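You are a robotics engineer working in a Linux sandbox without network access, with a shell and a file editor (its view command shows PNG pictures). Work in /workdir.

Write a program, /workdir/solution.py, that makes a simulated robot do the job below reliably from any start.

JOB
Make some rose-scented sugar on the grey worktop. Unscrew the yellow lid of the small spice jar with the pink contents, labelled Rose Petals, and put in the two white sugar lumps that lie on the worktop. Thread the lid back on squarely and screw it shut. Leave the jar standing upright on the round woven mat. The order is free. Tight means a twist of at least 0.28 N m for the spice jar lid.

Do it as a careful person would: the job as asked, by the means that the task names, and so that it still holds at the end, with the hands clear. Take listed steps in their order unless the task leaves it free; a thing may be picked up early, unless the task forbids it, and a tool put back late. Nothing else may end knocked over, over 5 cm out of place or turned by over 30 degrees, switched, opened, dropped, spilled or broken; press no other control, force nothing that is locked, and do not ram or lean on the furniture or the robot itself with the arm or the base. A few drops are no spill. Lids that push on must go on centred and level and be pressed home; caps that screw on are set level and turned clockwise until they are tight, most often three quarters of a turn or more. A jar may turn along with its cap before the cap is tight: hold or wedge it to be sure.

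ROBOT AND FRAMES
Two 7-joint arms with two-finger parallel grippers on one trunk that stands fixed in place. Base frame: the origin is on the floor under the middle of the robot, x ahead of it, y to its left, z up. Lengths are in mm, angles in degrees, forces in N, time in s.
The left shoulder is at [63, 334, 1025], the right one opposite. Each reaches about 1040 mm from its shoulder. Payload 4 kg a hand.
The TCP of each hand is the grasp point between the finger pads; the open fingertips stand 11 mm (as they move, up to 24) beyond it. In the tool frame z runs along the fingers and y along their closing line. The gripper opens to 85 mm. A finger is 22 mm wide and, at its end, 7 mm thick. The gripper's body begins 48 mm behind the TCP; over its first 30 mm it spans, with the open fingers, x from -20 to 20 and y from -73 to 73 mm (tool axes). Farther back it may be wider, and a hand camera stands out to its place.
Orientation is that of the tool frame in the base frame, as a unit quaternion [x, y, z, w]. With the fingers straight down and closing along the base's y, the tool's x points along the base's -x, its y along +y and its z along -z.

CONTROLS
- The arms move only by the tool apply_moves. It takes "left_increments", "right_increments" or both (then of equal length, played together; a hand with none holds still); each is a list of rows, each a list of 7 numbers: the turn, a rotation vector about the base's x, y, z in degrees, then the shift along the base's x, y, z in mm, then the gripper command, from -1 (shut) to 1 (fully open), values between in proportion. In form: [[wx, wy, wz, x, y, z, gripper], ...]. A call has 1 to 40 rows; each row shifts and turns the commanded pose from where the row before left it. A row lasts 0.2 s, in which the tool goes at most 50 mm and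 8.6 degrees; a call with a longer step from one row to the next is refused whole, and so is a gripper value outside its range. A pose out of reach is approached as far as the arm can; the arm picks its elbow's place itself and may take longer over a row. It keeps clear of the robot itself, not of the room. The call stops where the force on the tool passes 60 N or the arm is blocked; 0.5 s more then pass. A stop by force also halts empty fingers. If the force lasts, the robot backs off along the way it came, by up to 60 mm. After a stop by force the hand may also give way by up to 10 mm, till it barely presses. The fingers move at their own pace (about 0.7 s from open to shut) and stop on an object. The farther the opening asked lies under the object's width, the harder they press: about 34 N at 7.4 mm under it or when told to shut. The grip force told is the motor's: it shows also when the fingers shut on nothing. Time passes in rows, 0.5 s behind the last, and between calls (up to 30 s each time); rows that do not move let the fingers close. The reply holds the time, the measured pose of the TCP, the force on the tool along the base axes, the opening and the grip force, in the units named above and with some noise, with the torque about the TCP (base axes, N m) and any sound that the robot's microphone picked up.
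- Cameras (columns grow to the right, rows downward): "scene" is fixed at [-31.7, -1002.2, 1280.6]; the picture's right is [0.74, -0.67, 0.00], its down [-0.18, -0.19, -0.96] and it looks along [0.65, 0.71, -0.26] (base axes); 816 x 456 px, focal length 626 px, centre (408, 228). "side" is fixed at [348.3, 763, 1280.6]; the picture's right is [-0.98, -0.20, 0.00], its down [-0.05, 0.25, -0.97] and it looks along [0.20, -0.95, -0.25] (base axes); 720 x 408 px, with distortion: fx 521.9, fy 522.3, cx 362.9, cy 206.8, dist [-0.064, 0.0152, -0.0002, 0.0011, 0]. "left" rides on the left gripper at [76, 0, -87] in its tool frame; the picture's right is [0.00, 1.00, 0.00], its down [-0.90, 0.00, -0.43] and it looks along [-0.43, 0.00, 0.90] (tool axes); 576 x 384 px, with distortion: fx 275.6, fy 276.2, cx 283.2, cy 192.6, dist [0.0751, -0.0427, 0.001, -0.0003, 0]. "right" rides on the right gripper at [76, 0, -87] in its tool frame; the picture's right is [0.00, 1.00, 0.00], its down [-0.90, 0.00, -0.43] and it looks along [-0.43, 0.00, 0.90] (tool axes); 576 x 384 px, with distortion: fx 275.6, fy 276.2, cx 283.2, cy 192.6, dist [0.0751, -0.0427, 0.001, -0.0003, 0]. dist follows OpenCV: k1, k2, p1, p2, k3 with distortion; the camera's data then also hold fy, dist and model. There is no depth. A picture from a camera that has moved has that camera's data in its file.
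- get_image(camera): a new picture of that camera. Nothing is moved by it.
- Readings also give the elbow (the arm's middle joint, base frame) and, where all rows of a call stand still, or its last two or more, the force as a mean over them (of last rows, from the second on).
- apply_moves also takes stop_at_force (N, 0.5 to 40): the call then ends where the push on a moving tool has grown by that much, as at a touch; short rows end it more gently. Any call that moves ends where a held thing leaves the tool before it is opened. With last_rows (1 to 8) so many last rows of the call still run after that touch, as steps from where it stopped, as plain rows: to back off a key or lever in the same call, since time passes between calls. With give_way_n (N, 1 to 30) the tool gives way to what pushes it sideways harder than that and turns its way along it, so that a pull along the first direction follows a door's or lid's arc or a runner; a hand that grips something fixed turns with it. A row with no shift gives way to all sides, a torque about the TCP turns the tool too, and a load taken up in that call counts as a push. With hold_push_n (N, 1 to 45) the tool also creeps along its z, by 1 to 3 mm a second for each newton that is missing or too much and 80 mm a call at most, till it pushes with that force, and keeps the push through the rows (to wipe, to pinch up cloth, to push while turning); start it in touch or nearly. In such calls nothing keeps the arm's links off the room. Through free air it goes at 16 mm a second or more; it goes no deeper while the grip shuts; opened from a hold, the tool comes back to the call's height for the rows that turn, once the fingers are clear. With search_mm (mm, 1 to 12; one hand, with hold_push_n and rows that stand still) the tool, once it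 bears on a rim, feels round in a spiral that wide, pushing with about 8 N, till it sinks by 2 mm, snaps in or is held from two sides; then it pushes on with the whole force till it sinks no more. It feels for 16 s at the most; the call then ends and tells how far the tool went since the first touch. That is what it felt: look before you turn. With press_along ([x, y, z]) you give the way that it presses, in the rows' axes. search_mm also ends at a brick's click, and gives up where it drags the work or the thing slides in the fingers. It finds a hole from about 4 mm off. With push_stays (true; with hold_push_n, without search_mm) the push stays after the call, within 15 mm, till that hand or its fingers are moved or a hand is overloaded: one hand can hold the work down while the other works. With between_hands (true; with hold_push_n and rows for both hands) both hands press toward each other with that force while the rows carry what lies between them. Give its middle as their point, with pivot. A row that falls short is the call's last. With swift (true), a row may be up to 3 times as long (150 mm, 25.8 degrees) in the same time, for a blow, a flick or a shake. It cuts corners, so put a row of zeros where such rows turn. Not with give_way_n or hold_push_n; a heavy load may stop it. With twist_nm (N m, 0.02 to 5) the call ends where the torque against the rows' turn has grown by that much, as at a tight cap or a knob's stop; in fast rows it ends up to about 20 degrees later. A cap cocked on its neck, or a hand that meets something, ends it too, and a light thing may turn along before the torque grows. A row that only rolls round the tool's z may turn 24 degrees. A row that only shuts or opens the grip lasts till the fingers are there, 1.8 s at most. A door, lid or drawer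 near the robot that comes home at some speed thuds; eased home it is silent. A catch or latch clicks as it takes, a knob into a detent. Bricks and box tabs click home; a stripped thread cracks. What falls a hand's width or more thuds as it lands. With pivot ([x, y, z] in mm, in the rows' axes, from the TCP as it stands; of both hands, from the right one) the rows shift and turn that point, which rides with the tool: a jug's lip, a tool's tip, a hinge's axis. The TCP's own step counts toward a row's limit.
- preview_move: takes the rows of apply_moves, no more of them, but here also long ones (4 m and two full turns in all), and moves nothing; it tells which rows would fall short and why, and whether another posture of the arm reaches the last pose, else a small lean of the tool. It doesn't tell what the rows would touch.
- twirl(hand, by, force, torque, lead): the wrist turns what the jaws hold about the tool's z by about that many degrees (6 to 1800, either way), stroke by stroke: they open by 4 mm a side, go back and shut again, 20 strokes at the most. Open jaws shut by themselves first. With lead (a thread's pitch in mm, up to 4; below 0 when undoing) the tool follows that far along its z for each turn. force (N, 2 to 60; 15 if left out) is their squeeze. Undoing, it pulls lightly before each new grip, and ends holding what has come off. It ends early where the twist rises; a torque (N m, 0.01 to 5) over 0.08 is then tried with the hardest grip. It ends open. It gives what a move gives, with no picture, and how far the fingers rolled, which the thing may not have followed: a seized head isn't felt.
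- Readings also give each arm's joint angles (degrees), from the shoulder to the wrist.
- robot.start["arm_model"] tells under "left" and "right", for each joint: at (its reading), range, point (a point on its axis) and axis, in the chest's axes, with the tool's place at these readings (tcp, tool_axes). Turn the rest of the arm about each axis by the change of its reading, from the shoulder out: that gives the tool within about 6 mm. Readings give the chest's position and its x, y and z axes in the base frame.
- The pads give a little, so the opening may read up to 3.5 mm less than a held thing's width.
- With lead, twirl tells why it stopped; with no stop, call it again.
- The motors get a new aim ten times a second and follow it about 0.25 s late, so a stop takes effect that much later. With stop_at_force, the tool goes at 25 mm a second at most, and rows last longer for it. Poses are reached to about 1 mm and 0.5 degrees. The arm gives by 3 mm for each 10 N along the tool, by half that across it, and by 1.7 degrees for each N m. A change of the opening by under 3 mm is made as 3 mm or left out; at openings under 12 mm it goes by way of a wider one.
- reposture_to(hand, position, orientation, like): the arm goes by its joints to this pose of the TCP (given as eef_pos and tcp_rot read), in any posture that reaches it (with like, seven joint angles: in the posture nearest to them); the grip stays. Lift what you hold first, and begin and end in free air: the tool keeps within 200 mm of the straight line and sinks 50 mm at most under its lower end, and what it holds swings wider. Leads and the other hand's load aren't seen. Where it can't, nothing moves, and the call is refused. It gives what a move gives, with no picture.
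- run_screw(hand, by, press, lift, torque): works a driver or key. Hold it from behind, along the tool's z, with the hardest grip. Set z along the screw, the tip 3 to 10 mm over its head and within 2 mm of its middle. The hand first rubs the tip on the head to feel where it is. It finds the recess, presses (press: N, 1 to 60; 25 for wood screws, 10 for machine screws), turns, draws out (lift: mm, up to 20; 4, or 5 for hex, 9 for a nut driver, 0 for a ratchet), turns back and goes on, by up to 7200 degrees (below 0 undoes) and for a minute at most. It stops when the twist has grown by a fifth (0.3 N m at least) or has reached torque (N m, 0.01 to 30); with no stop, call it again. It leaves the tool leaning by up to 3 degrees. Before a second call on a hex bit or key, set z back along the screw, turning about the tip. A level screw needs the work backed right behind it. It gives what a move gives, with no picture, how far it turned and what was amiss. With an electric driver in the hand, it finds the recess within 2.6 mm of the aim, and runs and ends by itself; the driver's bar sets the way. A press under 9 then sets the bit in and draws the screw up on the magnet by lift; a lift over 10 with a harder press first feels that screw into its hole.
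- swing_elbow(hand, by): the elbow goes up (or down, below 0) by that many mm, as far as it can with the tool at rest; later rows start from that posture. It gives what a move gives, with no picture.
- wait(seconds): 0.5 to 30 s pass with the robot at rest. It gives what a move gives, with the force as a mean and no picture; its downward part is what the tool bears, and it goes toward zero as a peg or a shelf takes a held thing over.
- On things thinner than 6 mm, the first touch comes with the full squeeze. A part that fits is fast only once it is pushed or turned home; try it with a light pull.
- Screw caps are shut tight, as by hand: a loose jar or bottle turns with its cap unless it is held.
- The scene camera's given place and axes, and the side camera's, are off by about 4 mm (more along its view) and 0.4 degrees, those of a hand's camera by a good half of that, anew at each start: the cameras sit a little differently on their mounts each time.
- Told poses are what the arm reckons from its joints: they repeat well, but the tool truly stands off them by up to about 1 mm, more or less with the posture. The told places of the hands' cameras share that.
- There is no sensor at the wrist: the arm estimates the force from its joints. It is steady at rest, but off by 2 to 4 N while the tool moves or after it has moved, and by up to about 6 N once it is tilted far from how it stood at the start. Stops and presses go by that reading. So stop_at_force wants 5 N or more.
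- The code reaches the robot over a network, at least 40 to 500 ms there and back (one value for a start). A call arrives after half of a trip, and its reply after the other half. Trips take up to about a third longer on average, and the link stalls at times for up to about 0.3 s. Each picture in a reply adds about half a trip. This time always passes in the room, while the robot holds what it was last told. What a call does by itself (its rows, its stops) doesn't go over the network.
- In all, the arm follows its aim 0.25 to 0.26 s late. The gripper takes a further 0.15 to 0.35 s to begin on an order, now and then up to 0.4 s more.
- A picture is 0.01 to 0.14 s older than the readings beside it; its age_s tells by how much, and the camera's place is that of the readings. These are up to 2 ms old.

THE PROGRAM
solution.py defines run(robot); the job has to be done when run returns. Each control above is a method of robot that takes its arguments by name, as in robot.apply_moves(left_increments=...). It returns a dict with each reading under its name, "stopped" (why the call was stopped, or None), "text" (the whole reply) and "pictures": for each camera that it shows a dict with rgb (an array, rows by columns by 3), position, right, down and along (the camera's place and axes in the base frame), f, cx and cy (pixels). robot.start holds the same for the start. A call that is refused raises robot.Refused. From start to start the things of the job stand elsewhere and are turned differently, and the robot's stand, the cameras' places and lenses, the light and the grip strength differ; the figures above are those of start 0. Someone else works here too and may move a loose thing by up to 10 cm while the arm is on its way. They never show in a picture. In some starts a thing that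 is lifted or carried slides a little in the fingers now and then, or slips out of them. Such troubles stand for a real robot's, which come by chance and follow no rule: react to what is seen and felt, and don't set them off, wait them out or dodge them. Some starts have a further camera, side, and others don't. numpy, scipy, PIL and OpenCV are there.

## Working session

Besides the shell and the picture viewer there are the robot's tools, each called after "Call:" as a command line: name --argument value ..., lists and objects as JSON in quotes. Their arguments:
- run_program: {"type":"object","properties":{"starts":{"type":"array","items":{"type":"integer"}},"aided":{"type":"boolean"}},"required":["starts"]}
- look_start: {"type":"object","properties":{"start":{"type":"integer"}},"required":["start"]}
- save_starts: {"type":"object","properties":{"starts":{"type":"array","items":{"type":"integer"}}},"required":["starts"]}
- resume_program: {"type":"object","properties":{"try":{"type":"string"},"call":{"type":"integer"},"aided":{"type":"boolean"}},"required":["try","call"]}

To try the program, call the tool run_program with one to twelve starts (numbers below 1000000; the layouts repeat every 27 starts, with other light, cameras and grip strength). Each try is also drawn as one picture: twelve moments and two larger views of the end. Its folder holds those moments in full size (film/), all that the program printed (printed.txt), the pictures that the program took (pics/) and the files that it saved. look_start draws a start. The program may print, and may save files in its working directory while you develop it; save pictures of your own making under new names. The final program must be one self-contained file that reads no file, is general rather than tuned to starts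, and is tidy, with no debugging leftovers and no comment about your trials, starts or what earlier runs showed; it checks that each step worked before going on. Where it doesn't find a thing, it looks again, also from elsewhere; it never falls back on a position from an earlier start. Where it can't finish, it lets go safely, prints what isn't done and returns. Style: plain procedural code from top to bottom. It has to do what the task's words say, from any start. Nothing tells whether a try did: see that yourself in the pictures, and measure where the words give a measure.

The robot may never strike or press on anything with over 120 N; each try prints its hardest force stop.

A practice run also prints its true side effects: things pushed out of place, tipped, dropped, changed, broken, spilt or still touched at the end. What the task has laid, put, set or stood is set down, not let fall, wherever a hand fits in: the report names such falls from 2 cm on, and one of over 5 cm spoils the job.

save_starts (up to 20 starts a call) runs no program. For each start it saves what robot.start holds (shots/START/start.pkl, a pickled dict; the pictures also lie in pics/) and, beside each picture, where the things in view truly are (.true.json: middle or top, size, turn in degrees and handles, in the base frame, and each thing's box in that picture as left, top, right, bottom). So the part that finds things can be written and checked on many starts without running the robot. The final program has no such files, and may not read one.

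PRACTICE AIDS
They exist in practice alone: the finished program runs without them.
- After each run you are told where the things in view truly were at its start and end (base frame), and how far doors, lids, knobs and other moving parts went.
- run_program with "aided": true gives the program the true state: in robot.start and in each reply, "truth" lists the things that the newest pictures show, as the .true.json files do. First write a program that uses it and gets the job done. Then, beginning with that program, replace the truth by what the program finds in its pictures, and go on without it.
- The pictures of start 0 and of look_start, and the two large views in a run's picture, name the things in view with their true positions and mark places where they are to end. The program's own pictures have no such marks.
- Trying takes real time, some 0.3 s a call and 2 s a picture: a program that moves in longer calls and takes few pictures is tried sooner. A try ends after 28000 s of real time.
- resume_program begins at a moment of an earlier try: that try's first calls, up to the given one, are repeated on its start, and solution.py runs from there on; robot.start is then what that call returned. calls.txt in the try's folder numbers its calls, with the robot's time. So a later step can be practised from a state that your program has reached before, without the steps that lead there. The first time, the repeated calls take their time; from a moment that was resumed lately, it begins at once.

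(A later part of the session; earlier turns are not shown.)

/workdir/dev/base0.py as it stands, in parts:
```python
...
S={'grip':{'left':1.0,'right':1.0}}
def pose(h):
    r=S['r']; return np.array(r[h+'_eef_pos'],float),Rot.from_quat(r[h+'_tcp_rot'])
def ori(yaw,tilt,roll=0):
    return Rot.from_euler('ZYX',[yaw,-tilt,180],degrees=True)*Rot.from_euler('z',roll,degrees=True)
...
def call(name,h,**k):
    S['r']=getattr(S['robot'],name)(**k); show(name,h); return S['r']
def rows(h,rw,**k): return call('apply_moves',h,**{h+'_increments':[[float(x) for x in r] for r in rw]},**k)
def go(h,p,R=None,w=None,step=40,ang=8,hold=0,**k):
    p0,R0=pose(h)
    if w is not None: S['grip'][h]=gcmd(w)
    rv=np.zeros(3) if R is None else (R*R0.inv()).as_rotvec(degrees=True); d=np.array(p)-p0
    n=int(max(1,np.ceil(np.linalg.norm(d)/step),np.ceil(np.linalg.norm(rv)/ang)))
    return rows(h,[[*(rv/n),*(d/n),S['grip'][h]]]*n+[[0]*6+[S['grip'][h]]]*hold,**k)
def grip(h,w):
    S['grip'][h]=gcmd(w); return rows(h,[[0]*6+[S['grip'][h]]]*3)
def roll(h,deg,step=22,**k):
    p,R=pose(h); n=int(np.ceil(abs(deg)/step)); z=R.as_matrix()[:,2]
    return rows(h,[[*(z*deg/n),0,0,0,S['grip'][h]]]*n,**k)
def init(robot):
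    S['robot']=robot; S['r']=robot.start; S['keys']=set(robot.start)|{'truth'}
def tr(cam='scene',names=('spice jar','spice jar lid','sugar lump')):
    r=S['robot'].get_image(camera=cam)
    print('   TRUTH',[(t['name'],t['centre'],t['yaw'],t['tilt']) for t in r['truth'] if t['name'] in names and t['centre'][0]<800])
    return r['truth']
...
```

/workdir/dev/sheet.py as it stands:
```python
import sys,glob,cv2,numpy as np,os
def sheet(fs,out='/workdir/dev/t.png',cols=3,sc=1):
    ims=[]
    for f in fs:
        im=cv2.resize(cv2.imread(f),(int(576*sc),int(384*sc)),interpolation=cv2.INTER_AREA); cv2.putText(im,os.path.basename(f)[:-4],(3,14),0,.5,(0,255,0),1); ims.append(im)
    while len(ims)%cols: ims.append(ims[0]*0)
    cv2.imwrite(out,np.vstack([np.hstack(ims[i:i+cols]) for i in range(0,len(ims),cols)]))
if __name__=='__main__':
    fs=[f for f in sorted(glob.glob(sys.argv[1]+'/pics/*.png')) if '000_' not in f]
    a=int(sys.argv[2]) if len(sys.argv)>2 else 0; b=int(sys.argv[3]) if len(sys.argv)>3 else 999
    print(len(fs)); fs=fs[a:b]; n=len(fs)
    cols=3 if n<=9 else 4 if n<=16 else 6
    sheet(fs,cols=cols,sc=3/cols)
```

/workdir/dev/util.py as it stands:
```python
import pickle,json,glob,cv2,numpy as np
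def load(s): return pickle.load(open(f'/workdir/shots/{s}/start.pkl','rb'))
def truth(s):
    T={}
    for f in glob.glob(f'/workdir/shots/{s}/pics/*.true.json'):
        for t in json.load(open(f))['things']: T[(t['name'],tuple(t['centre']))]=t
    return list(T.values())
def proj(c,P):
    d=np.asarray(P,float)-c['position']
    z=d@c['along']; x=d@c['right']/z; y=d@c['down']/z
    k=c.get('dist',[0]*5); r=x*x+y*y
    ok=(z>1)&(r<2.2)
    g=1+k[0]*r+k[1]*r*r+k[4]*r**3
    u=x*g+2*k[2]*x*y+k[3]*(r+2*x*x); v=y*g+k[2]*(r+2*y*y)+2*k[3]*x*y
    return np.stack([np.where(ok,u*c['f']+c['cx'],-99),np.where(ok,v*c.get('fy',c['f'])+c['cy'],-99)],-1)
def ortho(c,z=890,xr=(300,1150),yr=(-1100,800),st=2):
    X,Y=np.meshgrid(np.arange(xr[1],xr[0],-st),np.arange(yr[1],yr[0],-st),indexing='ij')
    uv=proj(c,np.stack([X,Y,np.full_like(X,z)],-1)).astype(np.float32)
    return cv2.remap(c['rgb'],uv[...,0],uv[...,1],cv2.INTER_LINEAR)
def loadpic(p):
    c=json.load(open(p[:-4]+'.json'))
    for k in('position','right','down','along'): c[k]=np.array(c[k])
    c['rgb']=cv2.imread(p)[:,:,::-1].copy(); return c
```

View /workdir/dev/t.png

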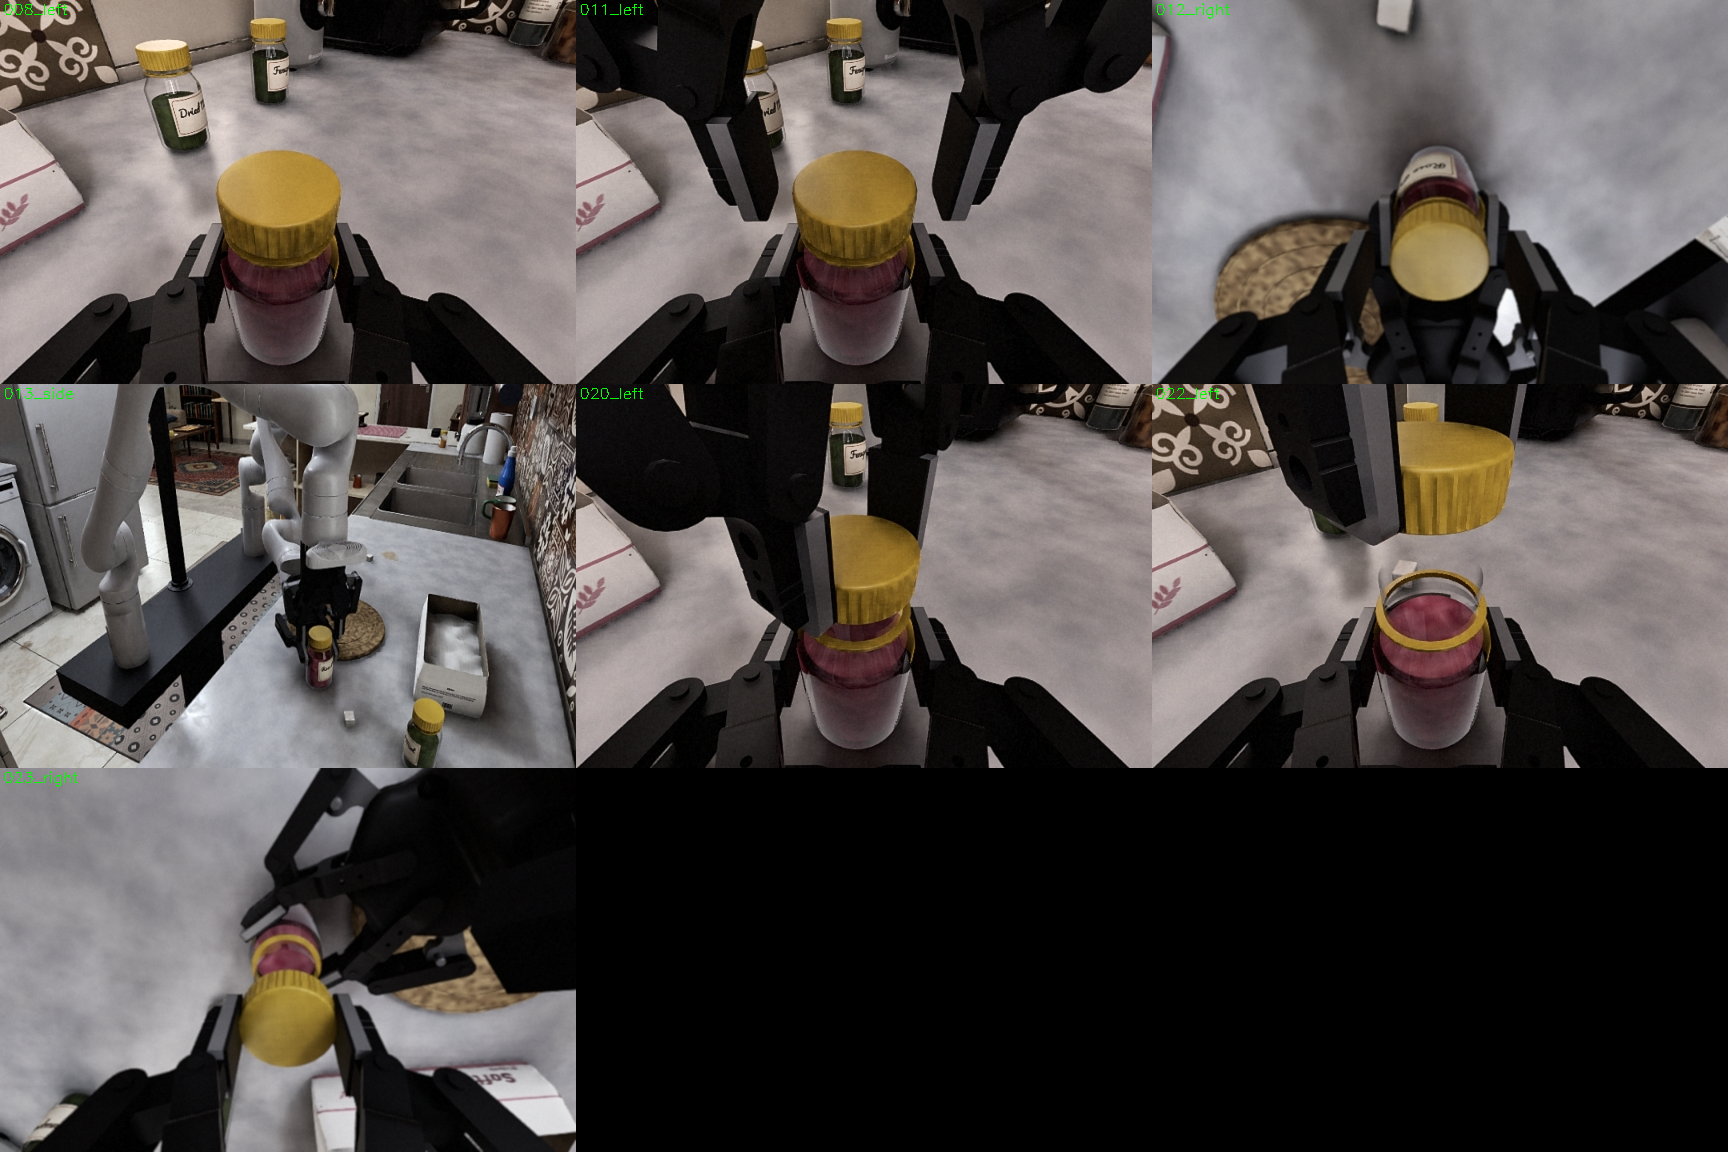

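```bash
cd /workdir/dev; cat ../runs/005_start24/calls.txt | tail -8; python3 -c "
from util import *
c=loadpic('../runs/005_start24/pics/022_left.png'); c2=loadpic('../runs/005_start24/pics/008_left.png')
o=[]
for c,L in((c,[]),(c,[(21,967.5),(18,967.5),(18,980),(16,980),(22,950),(25,891)]),(c2,[(21,983),(21,968),(25,891)])):
  im=cv2.resize(c['rgb'][130:380,200:360,::-1],None,fx=4,fy=4,interpolation=cv2.INTER_CUBIC)
  a=np.linspace(0,6.283,60)
  for r,z in L:
    uv=proj(c,np.c_[608+r*np.cos(a),-345+r*np.sin(a),a*0+z])
    for u,v in uv: cv2.circle(im,(int((u-200)*4),int((v-130)*4)),1,(255,0,0),-1)
  o.append(im)
cv2.imwrite('t.png',np.hstack(o))
"
```

```text
12 18.3 s preview_move
13 18.5 s preview_move
14 20.8 s apply_moves
15 48.8 s twirl
16 49.0 s get_image
17 50.9 s apply_moves
18 51.0 s get_image
19 51.3 s get_image
```

View /workdir/dev/t.png

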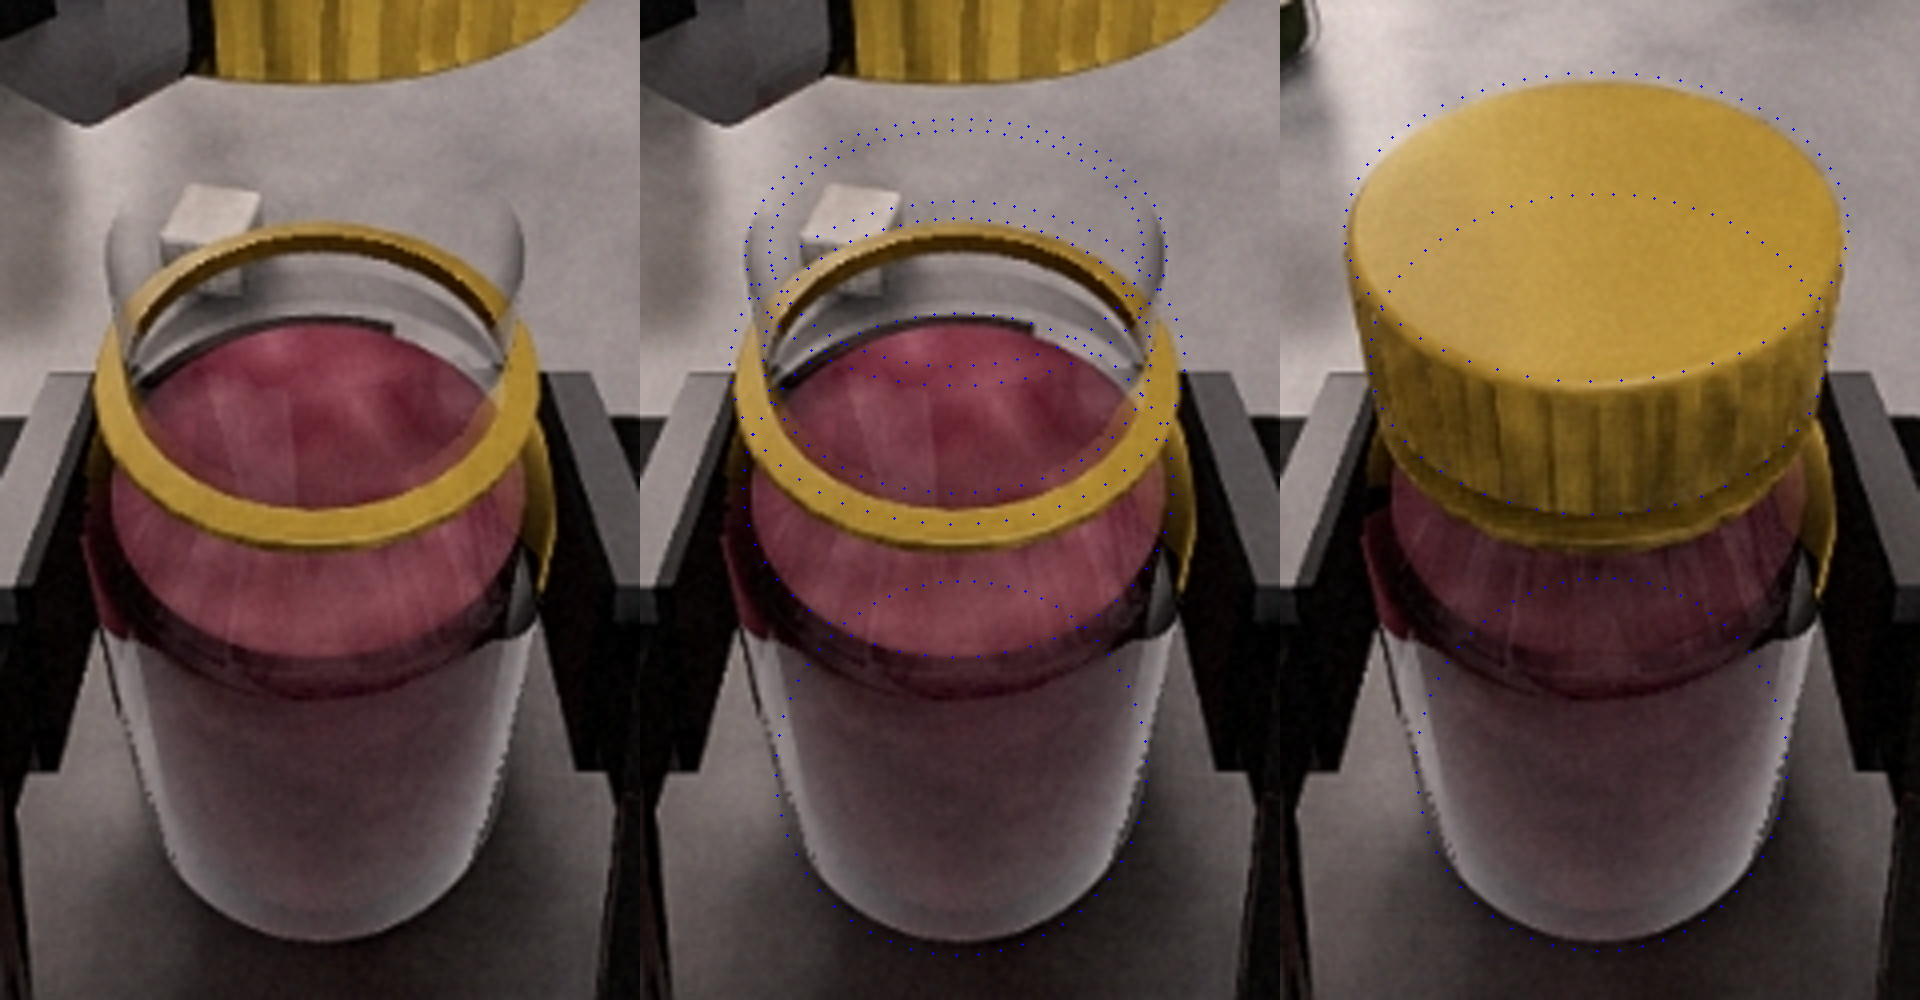

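```bash
cd /workdir
cat dev/base0.py > solution.py; cat >> solution.py <<'E'
def run(robot):
    init(robot); S['r']=robot.wait(seconds=0.5); S['grip']={'left':-1.0,'right':-1.0}
    J=np.array([607.6,-345,0.]); yaw=-51; h='right'
    roll(h,179)
    P=np.array([520,-470,0.])
    go(h,P+[0,0,1031],ori(0,0))
    go(h,P+[0,0,925],ori(0,0),hold=2); tr('right')
    go(h,P+[0,0,905],step=2,stop_at_force=6); tr('right')
    grip(h,55); tr('right')
    go(h,P+[0,0,1030]); tr('right')
    L=np.array([689,-409,0.])
    go(h,L+[0,0,1030],ori(26,0),w=40)
    go(h,L+[0,0,950],ori(26,0)); tr('right')
    go(h,L+[0,0,905],step=3,stop_at_force=6)
    go(h,L+[0,0,919],hold=2)
    grip(h,10); tr('right')
    go(h,L+[0,0,1030]); tr('right')
    go(h,J+[0,0,1030],ori(yaw,0)); tr('right'); tr('left')
    go(h,J+[0,0,1012],ori(yaw,0),hold=2); tr('left')
    go(h,J+[0,0,995],step=2,stop_at_force=5); tr('left')
    go(h,pose(h)[0]+[0,0,2],hold=2)
    grip(h,25); tr('left')
    go(h,J+[0,0,1040]); tr('left'); tr('right')
    go(h,P+[0,0,1030],ori(0,0),w=55)
    go(h,P+[0,0,914],ori(0,0),hold=2); grip(h,0); tr('right')
    go(h,P+[0,0,1030])
    go(h,J+[0,0,1030],ori(yaw,0))
    go(h,J+[0,0,1008],ori(yaw,0),hold=2); tr('left')
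    go(h,J+[0,0,985],step=2,stop_at_force=6); tr('left')
    rows(h,[[0,0,20,0,0,0,-1]]*8,hold_push_n=6); tr('left')
    for i in range(7):
        r=rows(h,[[0,0,-15,0,0,0,-1]]*3,hold_push_n=6,twist_nm=0.3); tr('left',['spice jar lid'])
        if r['stopped']: break
    r=call('twirl','right',hand='right',by=720,force=40,torque=0.45,lead=3); print(r['text'][-300:])
    tr('left')
E
```

```text
(no output)
```

Call:
resume_program --try "005_start24" --call 19 --aided true

```text
start 24: the program ran to its end; ended at 133 s after 59 calls; force stops 0; side effects: spice is still touched; picture: runs/006_start24/film.png
truly, at the start (base frame, mm): spice jar middle [608.0, -345.0, 935.0], turned 83.0 degrees; woven table mat middle [584.0, -180.0, 894.0], turned 6.0 degrees; sugar lump middle [689.0, -409.0, 897.0], turned 116.0 degrees; sugar lump middle [577.0, 143.0, 897.0], turned -112.0 degrees; spice jar lid middle [608.0, -345.0, 976.0], turned 83.0 degrees; dishwasher program dial middle [408.0, 90.0, 772.0], turned to 0.0 degrees (shut 0.0, open 240.0); dishwasher power button middle [417.0, 150.0, 766.0], slid to -0.0 (shut 0.0, open 2.0); dishwasher start button middle [417.0, -190.0, 766.0], slid to -0.0 (shut 0.0, open 2.0)
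truly, at the end (base frame, mm): spice jar middle [609.0, -344.0, 935.0], turned -128.0 degrees; woven table mat middle [584.0, -180.0, 894.0], turned 6.0 degrees; sugar lump middle [608.0, -344.0, 902.0], turned -165.0 degrees; sugar lump middle [577.0, 143.0, 897.0], turned -112.0 degrees; spice jar lid middle [609.0, -344.0, 976.0], turned 141.0 degrees; spice jar lid middle [808.0, -430.0, 976.0], turned -69.0 degrees; spice jar middle [808.0, -430.0, 935.0], turned -69.0 degrees; tissue box middle [828.0, -200.0, 926.0], turned -85.0 degrees; spice jar lid middle [818.0, -580.0, 976.0], turned -81.0 degrees; spice jar middle [818.0, -580.0, 935.0], turned -81.0 degrees
truly, parts that move: dishwasher program dial turns from 0 (shut) to 240 (open) degrees: 0 at the start, 0 to 0 on the way, 0 at the end; dishwasher power button slides from 0 (shut) to 2 (open) mm: -0 at the start, -0 to -0 on the way, -0 at the end; dishwasher start button slides from 0 (shut) to 2 (open) mm: -0 at the start, -0 to -0 on the way, -0 at the end; cutlery drawer slides from 0 (shut) to 368 (open) mm: 0 at the start, 0 to 0 on the way, 0 at the end; serving tool drawer slides from 0 (shut) to 368 (open) mm: 0 at the start, 0 to 0 on the way, 0 at the end; coffee grinder speed dial turns from 0 (shut) to 120 (open) degrees: 0 at the start, 0 to 0 on the way, 0 at the end
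, 978.0], -35.0, 0)]
apply_moves right t 113.3 [ 609.2 -346.4  994.3] [ -25.9   -0.3 -179.7] F [2.0, -1.3, 4.6] T [-0.01, -0.02, 0.07] w 41.6 40.1 q [23.5, 40.9, 51.9, 68.8, -31.5, 83.8, -1.9] el [319.1, -226.0, 1338.9] STOP: None {"right joints allow a turn about the tool's z of": [190.0, -200.0]}
   TRUTH [('spice jar lid', [607.0, -346.0, 978.0], -80.0, 0)]
apply_moves right t 115.3 [ 607.8 -347.5  993.9] [ -71.    -0.1 -179.6] F [-1.6, -2.1, 5.3] T [0.1, -0.11, 0.01] w 41.6 39.8 q [26.7, 43.6, 60.5, 69.2, -37.1, 86.2, -43.1] el [325.9, -204.8, 1325.8] STOP: None {"right joints allow a turn about the tool's z of": [150.0, -280.0]}
   TRUTH [('spice jar lid', [608.0, -345.0, 977.0], -125.0, 0)]
apply_moves right t 117.4 [ 607.  -346.8  993.1] [-115.9   -0.2 -179.7] F [-3.9, -0.6, 4.2] T [0.05, -0.01, 0.03] w 41.6 40.6 q [29.3, 46.7, 68.7, 69.4, -42.6, 89.4, -84.6] el [334.9, -186.0, 1309.0] STOP: None {"right joints allow a turn about the tool's z of": [100.0, -290.0]}
   TRUTH [('spice jar lid', [609.0, -345.0, 977.0], -170.0, 0)]
apply_moves right t 119.5 [ 606.3 -345.   992.9] [-153.5   -0.1 -179.7] F [0.4, 0.0, 0.4] T [0.12, -0.22, -0.34] w 41.6 40.2 q [30.9, 49.2, 74.6, 69.6, -46.7, 92.0, -119.7] el [342.0, -173.0, 1295.0] STOP: stopped in row 3 (right hand): the torque grew by the amount asked; the commanded pose is now the measured one {"right joints allow a turn about the tool's z of": [60.0, -330.0], 'stopped in row 3 (right hand)': 'the torque grew by the amount asked; the commanded pose is now the measured one'}
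   TRUTH [('spice jar lid', [609.0, -344.0, 976.0], 153.0, 0)]
twirl right t 132.5 [ 605.7 -344.9  992.8] [-162.6   -0.1 -179.8] F [0.3, -1.1, 0.3] T [0.37, -0.06, -0.03] w 61.6 0.1 q [31.0, 49.6, 75.2, 69.5, -47.2, 92.5, -128.6] el [343.0, -171.9, 1293.0] STOP: the twist at the wrist rose to the torque asked for {'left_mean force': [0.34, -2.11, -4.49], 'right_mean force': [0.41, -1.12, 0.2], 'fingers rolled': 1.0, 'strokes': 2}
 0.1
right_joint angles: [31.0, 49.6, 75.2, 69.5, -47.2, 92.5, -128.6]
right_elbow: [343.0, -171.9, 1293.0]
chest position: [-0.1, -0.1, 1024.8]
chest axes: [[1.0, 0.0, 0.0], [0.0, 1.0, 0.0], [0.0, 0.0, 1.0]]
fingers rolled: 1.0
strokes: 2
stopped: the twist at the wrist rose to the torque asked for
   TRUTH [('spice jar', [609.0, -344.0, 935.0], -128.0, 0), ('sugar lump', [608.0, -344.0, 902.0], -165.0, 0), ('sugar lump', [577.0, 143.0, 897.0], -112.0, 0), ('spice jar lid', [609.0, -344.0, 976.0], 141.0, 0)]
```

```bash
cd /workdir; sed -E 's/ q \[.*STOP:/ STOP:/; s/\{.*//; s/\(.sugar lump., \[577[^)]*\)//; s/spice jar/J/g; s/sugar lump/L/g; s/\.0([],])/\1/g' runs/006_start24/printed.txt | cut -c1-200 | head -64; python3 dev/sheet.py runs/006_start24 7 23; ls runs/006_start24/pics/*.png | wc -l
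```

```text
apply_moves right t 55.6 [ 607.5 -344.  1030.3] [  0.2  -0.2 179.9] F [0.6, -0.4, -0.9] T [0.11, -0.03, 0.01] w 41.6 40.4 STOP: None 
apply_moves right t 57.1 [ 519.4 -470.4 1031.1] [  0.5  -0.2 180. ] F [-0.5, -0.2, -0.2] T [0.12, -0.14, 0.06] w 41.6 39.7 STOP: None 
apply_moves right t 58.7 [ 520.6 -470.4  924.5] [  -0.3    0.3 -179.8] F [0.1, 0.6, 0.4] T [0.09, -0.04, 0.05] w 41.6 40.3 STOP: None 
   TRUTH [('J', [608, -345, 935], 83, 0), ('L', [689, -409, 897], 116, 0), , ('J lid', [521, -471, 909], -47, 1)]
apply_moves right t 61.4 [ 519.6 -470.2  913.3] [  -0.3    0.3 -179.8] F [-0.1, -0.6, 1.2] T [0.28, -0.03, 0.02] w 41.6 40.2 STOP: stopped in row 9 (right hand): the force on the tool changed by as mu
   TRUTH [('J', [608, -345, 935], 83, 0), ('L', [689, -409, 897], 116, 0), , ('J lid', [520, -471, 898], -47, 1)]
apply_moves right t 63.3 [ 519.6 -470.3  913.3] [  -0.3    0.3 -179.8] F [0.1, -0.6, 0.6] T [0.27, -0.01, 0.02] w 55.7 0.1 STOP: None 
   TRUTH [('J', [608, -345, 935], 83, 0), ('L', [689, -409, 897], 116, 0), , ('J lid', [520, -471, 897], -47, 0)]
apply_moves right t 64.9 [ 520.1 -469.8 1030.7] [  -0.3    0.2 -179.9] F [-0.1, -0.8, -2.4] T [0.24, -0.14, -0.02] w 55.7 0.1 STOP: None 
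   TRUTH [('J', [608, -346, 935], 83, 0), ('L', [689, -409, 897], 116, 0), , ('J lid', [520, -471, 897], -47, 0)]
apply_moves right t 67.0 [ 689.4 -408.6 1029.7] [  25.9    0.1 -180. ] F [0.9, 0.7, -1.5] T [-0.08, 0, 0.01] w 40.9 0.0 STOP: None 
apply_moves right t 68.1 [ 688.8 -409.   950.4] [  25.9   -0.1 -179.9] F [-1, -0.3, -0.1] T [0.1, -0.26, -0.04] w 40.9 0.0 STOP: None 
   TRUTH [('J', [608, -346, 935], 83, 0), ('L', [689, -409, 897], 116, 0), , ('J lid', [520, -471, 897], -47, 0)]
apply_moves right t 72.2 [ 689.  -409.4  912.8] [ 25.8   0.  180. ] F [0.7, -0.2, -0.1] T [0.15, 0.1, 0.06] w 40.9 0.0 STOP: stopped in row 16 (right hand): the force on the tool changed by as much as
apply_moves right t 73.5 [ 689.3 -409.3  918.8] [ 25.8   0.  180. ] F [1.5, 0, -1.2] T [-0.01, 0.1, -0.01] w 40.9 0.0 STOP: None 
apply_moves right t 75.1 [ 689.3 -409.2  918.7] [ 25.8   0.  180. ] F [1.6, -0.2, -1.2] T [0.01, 0.11, -0.01] w 19.2 34.7 STOP: None 
   TRUTH [('J', [608, -346, 935], 83, 0), ('L', [689, -410, 898], 115, 0), , ('J lid', [520, -471, 897], -47, 0)]
apply_moves right t 76.6 [ 688.  -409.2 1030.3] [ 25.8   0.  180. ] F [0.9, 1.2, -1.4] T [-0.05, -0.03, 0.05] w 19.2 34.6 STOP: None 
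   TRUTH [('J', [608, -345, 935], 83, 0), ('L', [688, -410, 1009], 115, 0), , ('J lid', [520, -471, 897], -47, 0)]
apply_moves right t 79.5 [ 608.5 -344.6 1030.5] [-50.6   0.1 180. ] F [-0.6, 0.3, -1.3] T [0.07, -0.23, 0.03] w 19.2 34.6 STOP: None 
   TRUTH [('J', [608, -346, 935], 83, 0), ('L', [609, -345, 1009], 39, 0), , ('J lid', [520, -471, 897], -47, 0)]
   TRUTH [('J', [608, -346, 935], 83, 0), ('L', [609, -345, 1009], 39, 0), , ('J lid', [520, -471, 897], -47, 0)]
apply_moves right t 81.2 [ 607.2 -344.8 1011.8] [-51.2  -0.  179.9] F [-0.4, 1.8, -1] T [-0.2, -0.1, -0.01] w 19.2 35.3 STOP: None 
   TRUTH [('J', [608, -346, 935], 83, 0), ('L', [607, -345, 991], 38, 0), , ('J lid', [520, -471, 897], -47, 0)]
apply_moves right t 83.5 [ 608.  -345.1 1004.6] [-51.2  -0.  179.9] F [0.2, 1.8, -1.2] T [-0.19, 0.01, 0.06] w 19.2 34.8 STOP: stopped in row 7 (right hand): the force on the tool changed by as much a
   TRUTH [('J', [608, -345, 935], 83, 0), ('L', [608, -345, 984], 39, 0), , ('J lid', [520, -471, 897], -47, 0)]
apply_moves right t 85.0 [ 607.9 -345.3 1006.6] [-51.2  -0.  179.9] F [0, 1.2, -1.3] T [-0.09, -0.14, 0.09] w 19.2 34.6 STOP: None 
apply_moves right t 87.0 [ 607.9 -345.3 1006.5] [-51.2  -0.  179.9] F [0.1, 1, -1.4] T [-0.07, -0.12, 0.1] w 24.9 0.2 STOP: None 
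   TRUTH [('J', [608, -345, 935], 83, 0), ('L', [608, -346, 902], 46, 0), , ('J lid', [520, -471, 897], -47, 0)]
apply_moves right t 88.1 [ 607.4 -344.6 1040.4] [-51.2   0.  180. ] F [-1.5, -0.1, -0.6] T [0.19, -0.25, -0.02] w 24.9 0.1 STOP: None 
   TRUTH [('J', [608, -345, 935], 83, 0), ('L', [608, -346, 902], 46, 0), , ('J lid', [520, -471, 897], -47, 0)]
   TRUTH [('J', [608, -345, 935], 83, 0), ('L', [608, -346, 902], 46, 0), , ('J lid', [520, -471, 897], -47, 0)]
apply_moves right t 90.8 [ 519.7 -469.8 1029.3] [  0.1   0.  179.9] F [1.3, 1.1, -0.8] T [-0.12, 0.07, 0.06] w 54.7 0.1 STOP: None 
apply_moves right t 92.5 [ 520.4 -470.4  914.1] [  0.1   0.  179.9] F [0.2, 0.9, -1.5] T [-0.05, 0, 0.02] w 54.7 0.0 STOP: None 
apply_moves right t 94.3 [ 520.4 -470.4  914.4] [  0.1   0.  179.9] F [0.3, 0.9, -1.5] T [-0.04, 0.02, 0.02] w 41.6 40.4 STOP: None 
   TRUTH [('J', [608, -346, 935], 83, 0), ('L', [608, -346, 902], 46, 0), , ('J lid', [520, -471, 898], -47, 0)]
apply_moves right t 96.0 [ 520.  -469.8 1030. ] [  0.1  -0.1 179.9] F [0.1, 1, -2.4] T [-0.08, -0.09, -0.01] w 41.6 40.1 STOP: None 
apply_moves right t 98.0 [ 607.1 -345.4 1029.7] [-51.2  -0.  179.9] F [0.4, 0.7, -0.8] T [0.09, -0.05, 0.09] w 41.6 40.1 STOP: None 
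apply_moves right t 99.3 [ 607.4 -344.7 1008.6] [ -51.1   -0.1 -180. ] F [0.2, 1.2, -0.8] T [-0.17, -0.14, 0] w 41.6 39.9 STOP: None 
   TRUTH [('J', [608, -345, 935], 83, 0), ('L', [608, -345, 902], 46, 0), , ('J lid', [607, -345, 991], -98, 0)]
apply_moves right t 102.0 [ 607.5 -345.6  996.2] [ -51.1    0.  -179.9] F [-0.9, 0.7, 0.3] T [-0.17, -0.16, -0.01] w 41.6 39.3 STOP: stopped in row 9 (right hand): the force on the tool changed by as 
   TRUTH [('J', [608, -345, 935], 83, 0), ('L', [608, -345, 902], 46, 0), , ('J lid', [608, -345, 979], -98, 0)]
apply_moves right t 107.0 [ 606.9 -342.9  995.7] [ 108.1   -0.1 -179.7] F [-1.8, 3.9, 4.6] T [0.11, -0.13, -0.41] w 41.6 40.1 STOP: None 
   TRUTH [('J', [608, -346, 935], -127, 0), ('L', [607, -345, 902], -164, 0), , ('J lid', [608, -346, 979], 54, 0)]
apply_moves right t 109.0 [ 608.5 -343.3  995.3] [  64.    -0.3 -179.9] F [0.3, 3, 5.6] T [0.02, -0.11, 0.05] w 41.6 39.7 STOP: None 
   TRUTH [('J lid', [608, -346, 979], 10, 0)]
apply_moves right t 111.1 [ 609.6 -344.9  994.7] [  19.    -0.2 -179.7] F [1.7, 0.8, 4.4] T [0, -0.25, 0.04] w 41.6 39.9 STOP: None 
   TRUTH [('J lid', [607, -346, 978], -35, 0)]
apply_moves right t 113.3 [ 609.2 -346.4  994.3] [ -25.9   -0.3 -179.7] F [2, -1.3, 4.6] T [-0.01, -0.02, 0.07] w 41.6 40.1 STOP: None 
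   TRUTH [('J lid', [607, -346, 978], -80, 0)]
apply_moves right t 115.3 [ 607.8 -347.5  993.9] [ -71.    -0.1 -179.6] F [-1.6, -2.1, 5.3] T [0.1, -0.11, 0.01] w 41.6 39.8 STOP: None 
   TRUTH [('J lid', [608, -345, 977], -125, 0)]
apply_moves right t 117.4 [ 607.  -346.8  993.1] [-115.9   -0.2 -179.7] F [-3.9, -0.6, 4.2] T [0.05, -0.01, 0.03] w 41.6 40.6 STOP: None 
   TRUTH [('J lid', [609, -345, 977], -170, 0)]
apply_moves right t 119.5 [ 606.3 -345.   992.9] [-153.5   -0.1 -179.7] F [0.4, 0, 0.4] T [0.12, -0.22, -0.34] w 41.6 40.2 STOP: stopped in row 3 (right hand): the torque grew by the amount asked; the
   TRUTH [('J lid', [609, -344, 976], 153, 0)]
twirl right t 132.5 [ 605.7 -344.9  992.8] [-162.6   -0.1 -179.8] F [0.3, -1.1, 0.3] T [0.37, -0.06, -0.03] w 61.6 0.1 STOP: the twist at the wrist rose to the torque asked for 
 0.1
right_joint angles: [31, 49.6, 75.2, 69.5, -47.2, 92.5, -128.6]
right_elbow: [343, -171.9, 1293]
chest position: [-0.1, -0.1, 1024.8]
chest axes: [[1, 0, 0], [0, 1, 0], [0, 0, 1]]
fingers rolled: 1.0
strokes: 2
26
26
```

View /workdir/dev/t.png

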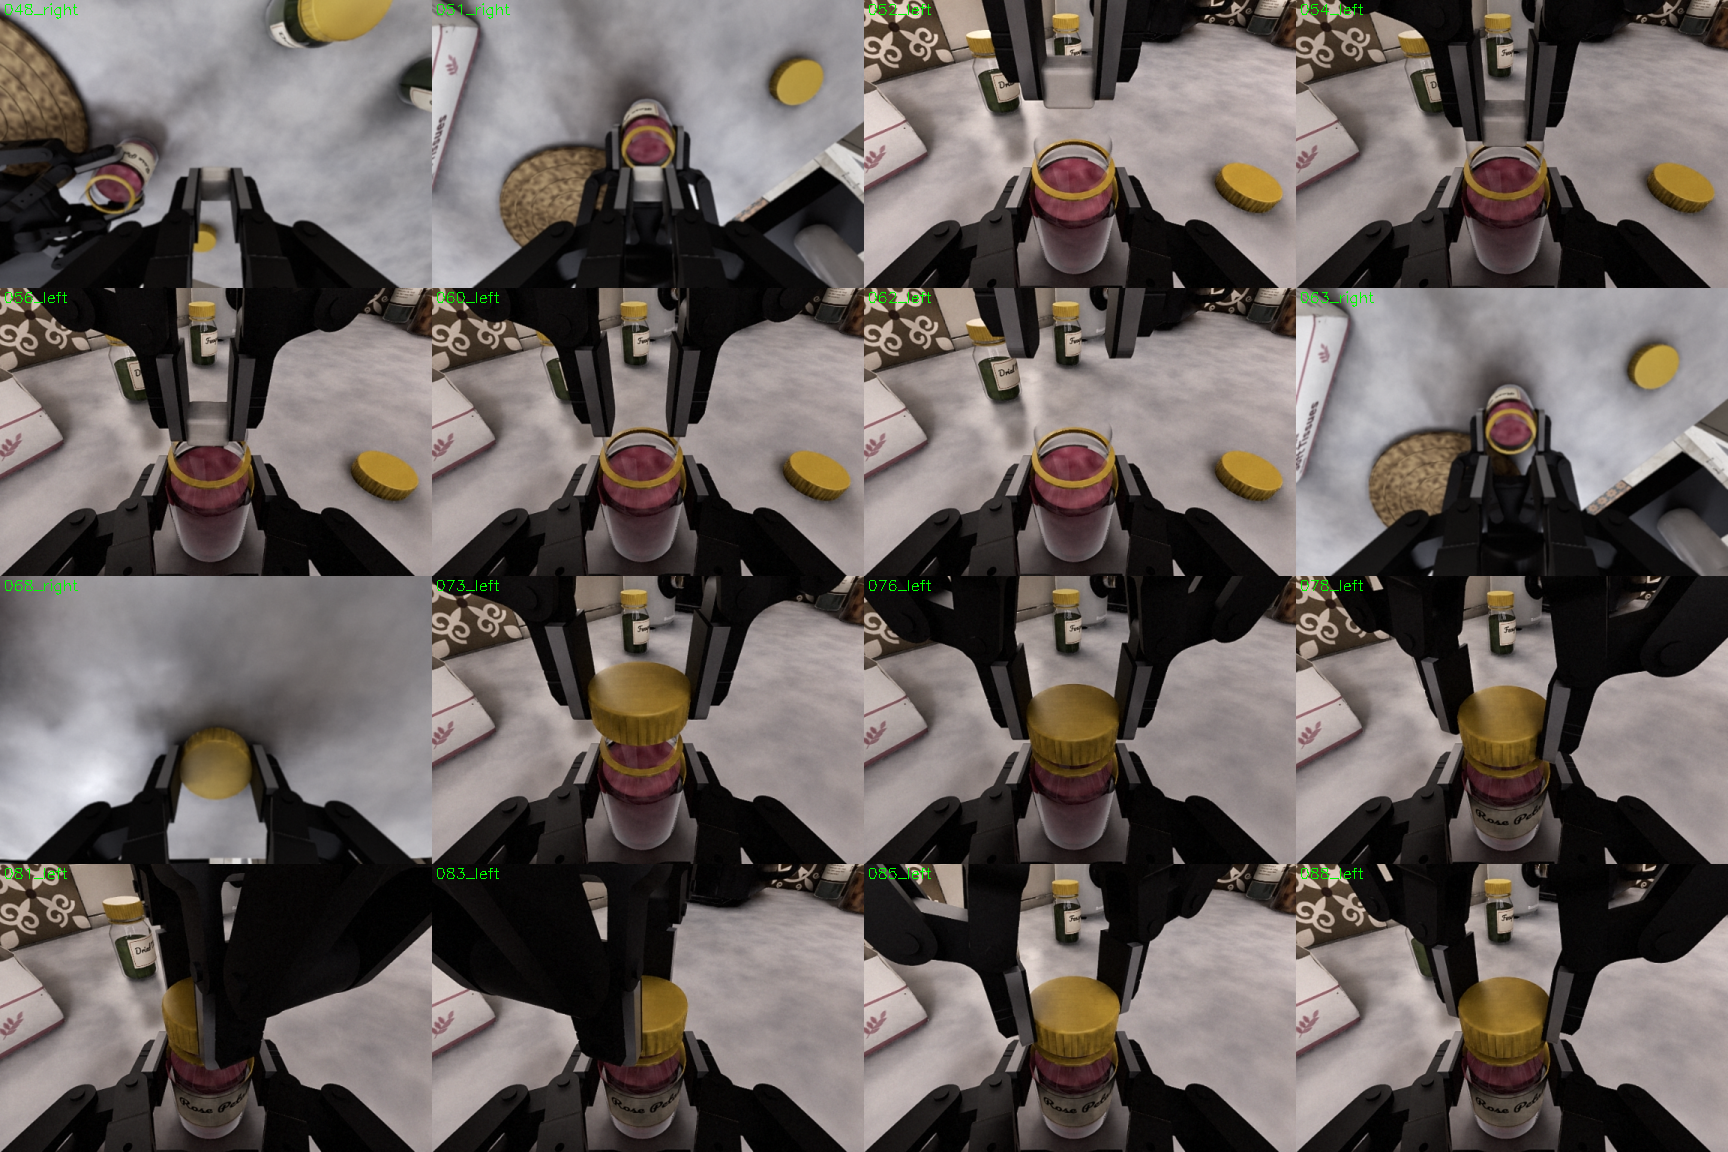

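```bash
cd /workdir
tail -12 runs/006_start24/calls.txt; cat dev/base0.py > solution.py; cat >> solution.py <<'E'
def show(tag,h):
    r=S['r']; p,R=pose(h)
    print(r['time'],p,round(R.as_euler('ZYX',degrees=True)[0],1),'F',r[h+'_force'],'Tz',r['right_wrist_torque'][2],r['left_wrist_torque'][2],r['stopped'],[(k,v) for k,v in r.items() if 'sound' in k or 'hear' in k])
def run(robot):
    init(robot); S['r']=robot.wait(seconds=0.5); S['grip']={'left':-1.0,'right':-1.0}
    h='right'; N=['spice jar','spice jar lid']
    rows(h,[[0,0,-10,0,0,0,-1]]*2+[[0]*6+[-1]]*2); tr('left',N)
    for i in range(14):
        rows(h,[[0,0,-3,0,0,0,-1]])
        if i%2: tr('left',N)
    for i in range(4): call('wait',h,seconds=0.5)
    for i in range(10):
        rows(h,[[0,0,2,0,0,0,-1]])
        if i%2: tr('left',N)
    for i in range(10):
        rows(h,[[0,0,-2,0,0,0,-1]]*2,hold_push_n=25,push_stays=True)
        if i%2: tr('left',N)
    grip(h,60); grip(h,0)
    for i in range(5):
        rows(h,[[0,0,2,0,0,0,-1]]); tr('left',N)
E
```

```text
67 111.1 s apply_moves
68 111.2 s get_image
69 113.3 s apply_moves
70 113.4 s get_image
71 115.3 s apply_moves
72 115.5 s get_image
73 117.4 s apply_moves
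74 117.5 s get_image
75 119.5 s apply_moves
76 119.7 s get_image
77 132.5 s twirl
78 132.6 s get_image
```

Call:
resume_program --try "006_start24" --call 55 --aided true

```text
start 24: the program ran to its end; ended at 147 s after 70 calls; force stops 0; side effects: spice is still touched; spice/cap is still touched; picture: runs/007_start24/film.png
truly, at the start (base frame, mm): spice jar middle [608.0, -345.0, 935.0], turned 83.0 degrees; woven table mat middle [584.0, -180.0, 894.0], turned 6.0 degrees; sugar lump middle [689.0, -409.0, 897.0], turned 116.0 degrees; sugar lump middle [577.0, 143.0, 897.0], turned -112.0 degrees; spice jar lid middle [608.0, -345.0, 976.0], turned 83.0 degrees; dishwasher program dial middle [408.0, 90.0, 772.0], turned to 0.0 degrees (shut 0.0, open 240.0); dishwasher power button middle [417.0, 150.0, 766.0], slid to -0.0 (shut 0.0, open 2.0); dishwasher start button middle [417.0, -190.0, 766.0], slid to -0.0 (shut 0.0, open 2.0)
truly, at the end (base frame, mm): spice jar middle [607.0, -345.0, 935.0], turned 83.0 degrees; woven table mat middle [584.0, -180.0, 894.0], turned 6.0 degrees; sugar lump middle [608.0, -345.0, 902.0], turned 46.0 degrees; sugar lump middle [577.0, 143.0, 897.0], turned -112.0 degrees; spice jar lid middle [522.0, -473.0, 898.0], turned -120.0 degrees; spice jar middle [808.0, -430.0, 935.0], turned -69.0 degrees; spice jar lid middle [808.0, -430.0, 976.0], turned -69.0 degrees; tissue box middle [828.0, -200.0, 926.0], turned -85.0 degrees; spice jar middle [818.0, -580.0, 935.0], turned -81.0 degrees; spice jar lid middle [818.0, -580.0, 976.0], turned -81.0 degrees; coffee grinder speed dial middle [839.0, -740.0, 986.0], turned to 0.0 degrees (shut 0.0, open 120.0)
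truly, parts that move: dishwasher program dial turns from 0 (shut) to 240 (open) degrees: 0 at the start, 0 to 0 on the way, 0 at the end; dishwasher power button slides from 0 (shut) to 2 (open) mm: -0 at the start, -0 to -0 on the way, -0 at the end; dishwasher start button slides from 0 (shut) to 2 (open) mm: -0 at the start, -0 to -0 on the way, -0 at the end; coffee grinder speed dial turns from 0 (shut) to 120 (open) degrees: 0 at the start, 0 to 0 on the way, 0 at the end
.0, 0), ('spice jar lid', [520.0, -471.0, 898.0], -89.0, 0)]
126.1 [ 520.8 -471.6  914.4] -46.1 F [-1.5, 0.2, 18.8] Tz 0.01 -0.05 None []
127.2 [ 521.4 -472.8  914.3] -50.1 F [-2.8, 1.0, 27.0] Tz 0.06 -0.07 None []
   TRUTH [('spice jar', [607.0, -345.0, 935.0], 83.0, 0), ('spice jar lid', [521.0, -473.0, 898.0], -97.0, 0)]
128.5 [ 522.3 -473.4  914.4] -54.0 F [-1.8, -2.5, 24.4] Tz 0.01 -0.17 None []
129.5 [ 522.9 -474.3  914.5] -57.9 F [0.5, -3.3, 24.9] Tz 0.22 -0.15 None []
   TRUTH [('spice jar', [607.0, -345.0, 935.0], 83.0, 0), ('spice jar lid', [523.0, -474.0, 898.0], -105.0, 0)]
130.8 [ 522.8 -474.9  914.3] -62.0 F [0.2, -5.3, 23.5] Tz 0.14 -0.12 None []
131.9 [ 523.2 -475.4  914.4] -65.9 F [1.4, -6.6, 26.9] Tz 0.19 -0.14 None []
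   TRUTH [('spice jar', [607.0, -345.0, 935.0], 83.0, 0), ('spice jar lid', [523.0, -475.0, 898.0], -113.0, 0)]
133.2 [ 522.9 -475.8  914.4] -70.2 F [1.5, -8.3, 23.4] Tz 0.14 -0.13 None []
134.2 [ 522.2 -476.   914.2] -74.1 F [2.4, -6.0, 24.8] Tz 0.26 -0.14 None []
   TRUTH [('spice jar', [608.0, -345.0, 935.0], 83.0, 0), ('spice jar lid', [523.0, -476.0, 898.0], -121.0, 0)]
135.5 [ 522.3 -476.1  914.2] -78.0 F [1.0, -5.7, 23.3] Tz 0.17 -0.17 None []
136.6 [ 522.4 -476.5  914.2] -82.1 F [2.8, -5.4, 26.3] Tz 0.18 -0.11 None []
   TRUTH [('spice jar', [608.0, -345.0, 935.0], 83.0, 0), ('spice jar lid', [523.0, -476.0, 898.0], -129.0, 0)]
139.0 [ 520.6 -474.9  908.1] -82.4 F [-0.9, -6.0, 14.5] Tz 0.05 -0.11 None []
141.2 [ 519.9 -474.3  912.9] -82.3 F [-4.4, -3.5, 24.9] Tz 0.26 -0.05 None []
142.1 [ 520.5 -473.8  912.8] -80.5 F [-3.6, -3.4, 24.8] Tz -0.05 -0.03 None []
   TRUTH [('spice jar', [607.0, -345.0, 935.0], 83.0, 0), ('spice jar lid', [521.0, -475.0, 898.0], -128.0, 0)]
143.2 [ 520.5 -473.2  912.6] -78.8 F [-1.6, -2.0, 24.3] Tz -0.13 -0.04 None []
   TRUTH [('spice jar', [607.0, -345.0, 935.0], 83.0, 0), ('spice jar lid', [521.0, -475.0, 898.0], -127.0, 0)]
144.3 [ 520.6 -472.5  912.6] -76.7 F [-3.1, -0.3, 25.1] Tz -0.18 -0.05 None []
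   TRUTH [('spice jar', [607.0, -345.0, 935.0], 83.0, 0), ('spice jar lid', [521.0, -474.0, 898.0], -124.0, 0)]
145.3 [ 521.1 -471.9  912.8] -74.7 F [-2.3, 1.0, 24.3] Tz -0.22 -0.06 None []
   TRUTH [('spice jar', [607.0, -345.0, 935.0], 83.0, 0), ('spice jar lid', [522.0, -473.0, 898.0], -122.0, 0)]
146.4 [ 521.3 -471.4  912.8] -72.8 F [-1.9, 1.7, 25.0] Tz -0.16 -0.06 None []
   TRUTH [('spice jar', [607.0, -345.0, 935.0], 83.0, 0), ('spice jar lid', [522.0, -473.0, 898.0], -120.0, 0)]
```

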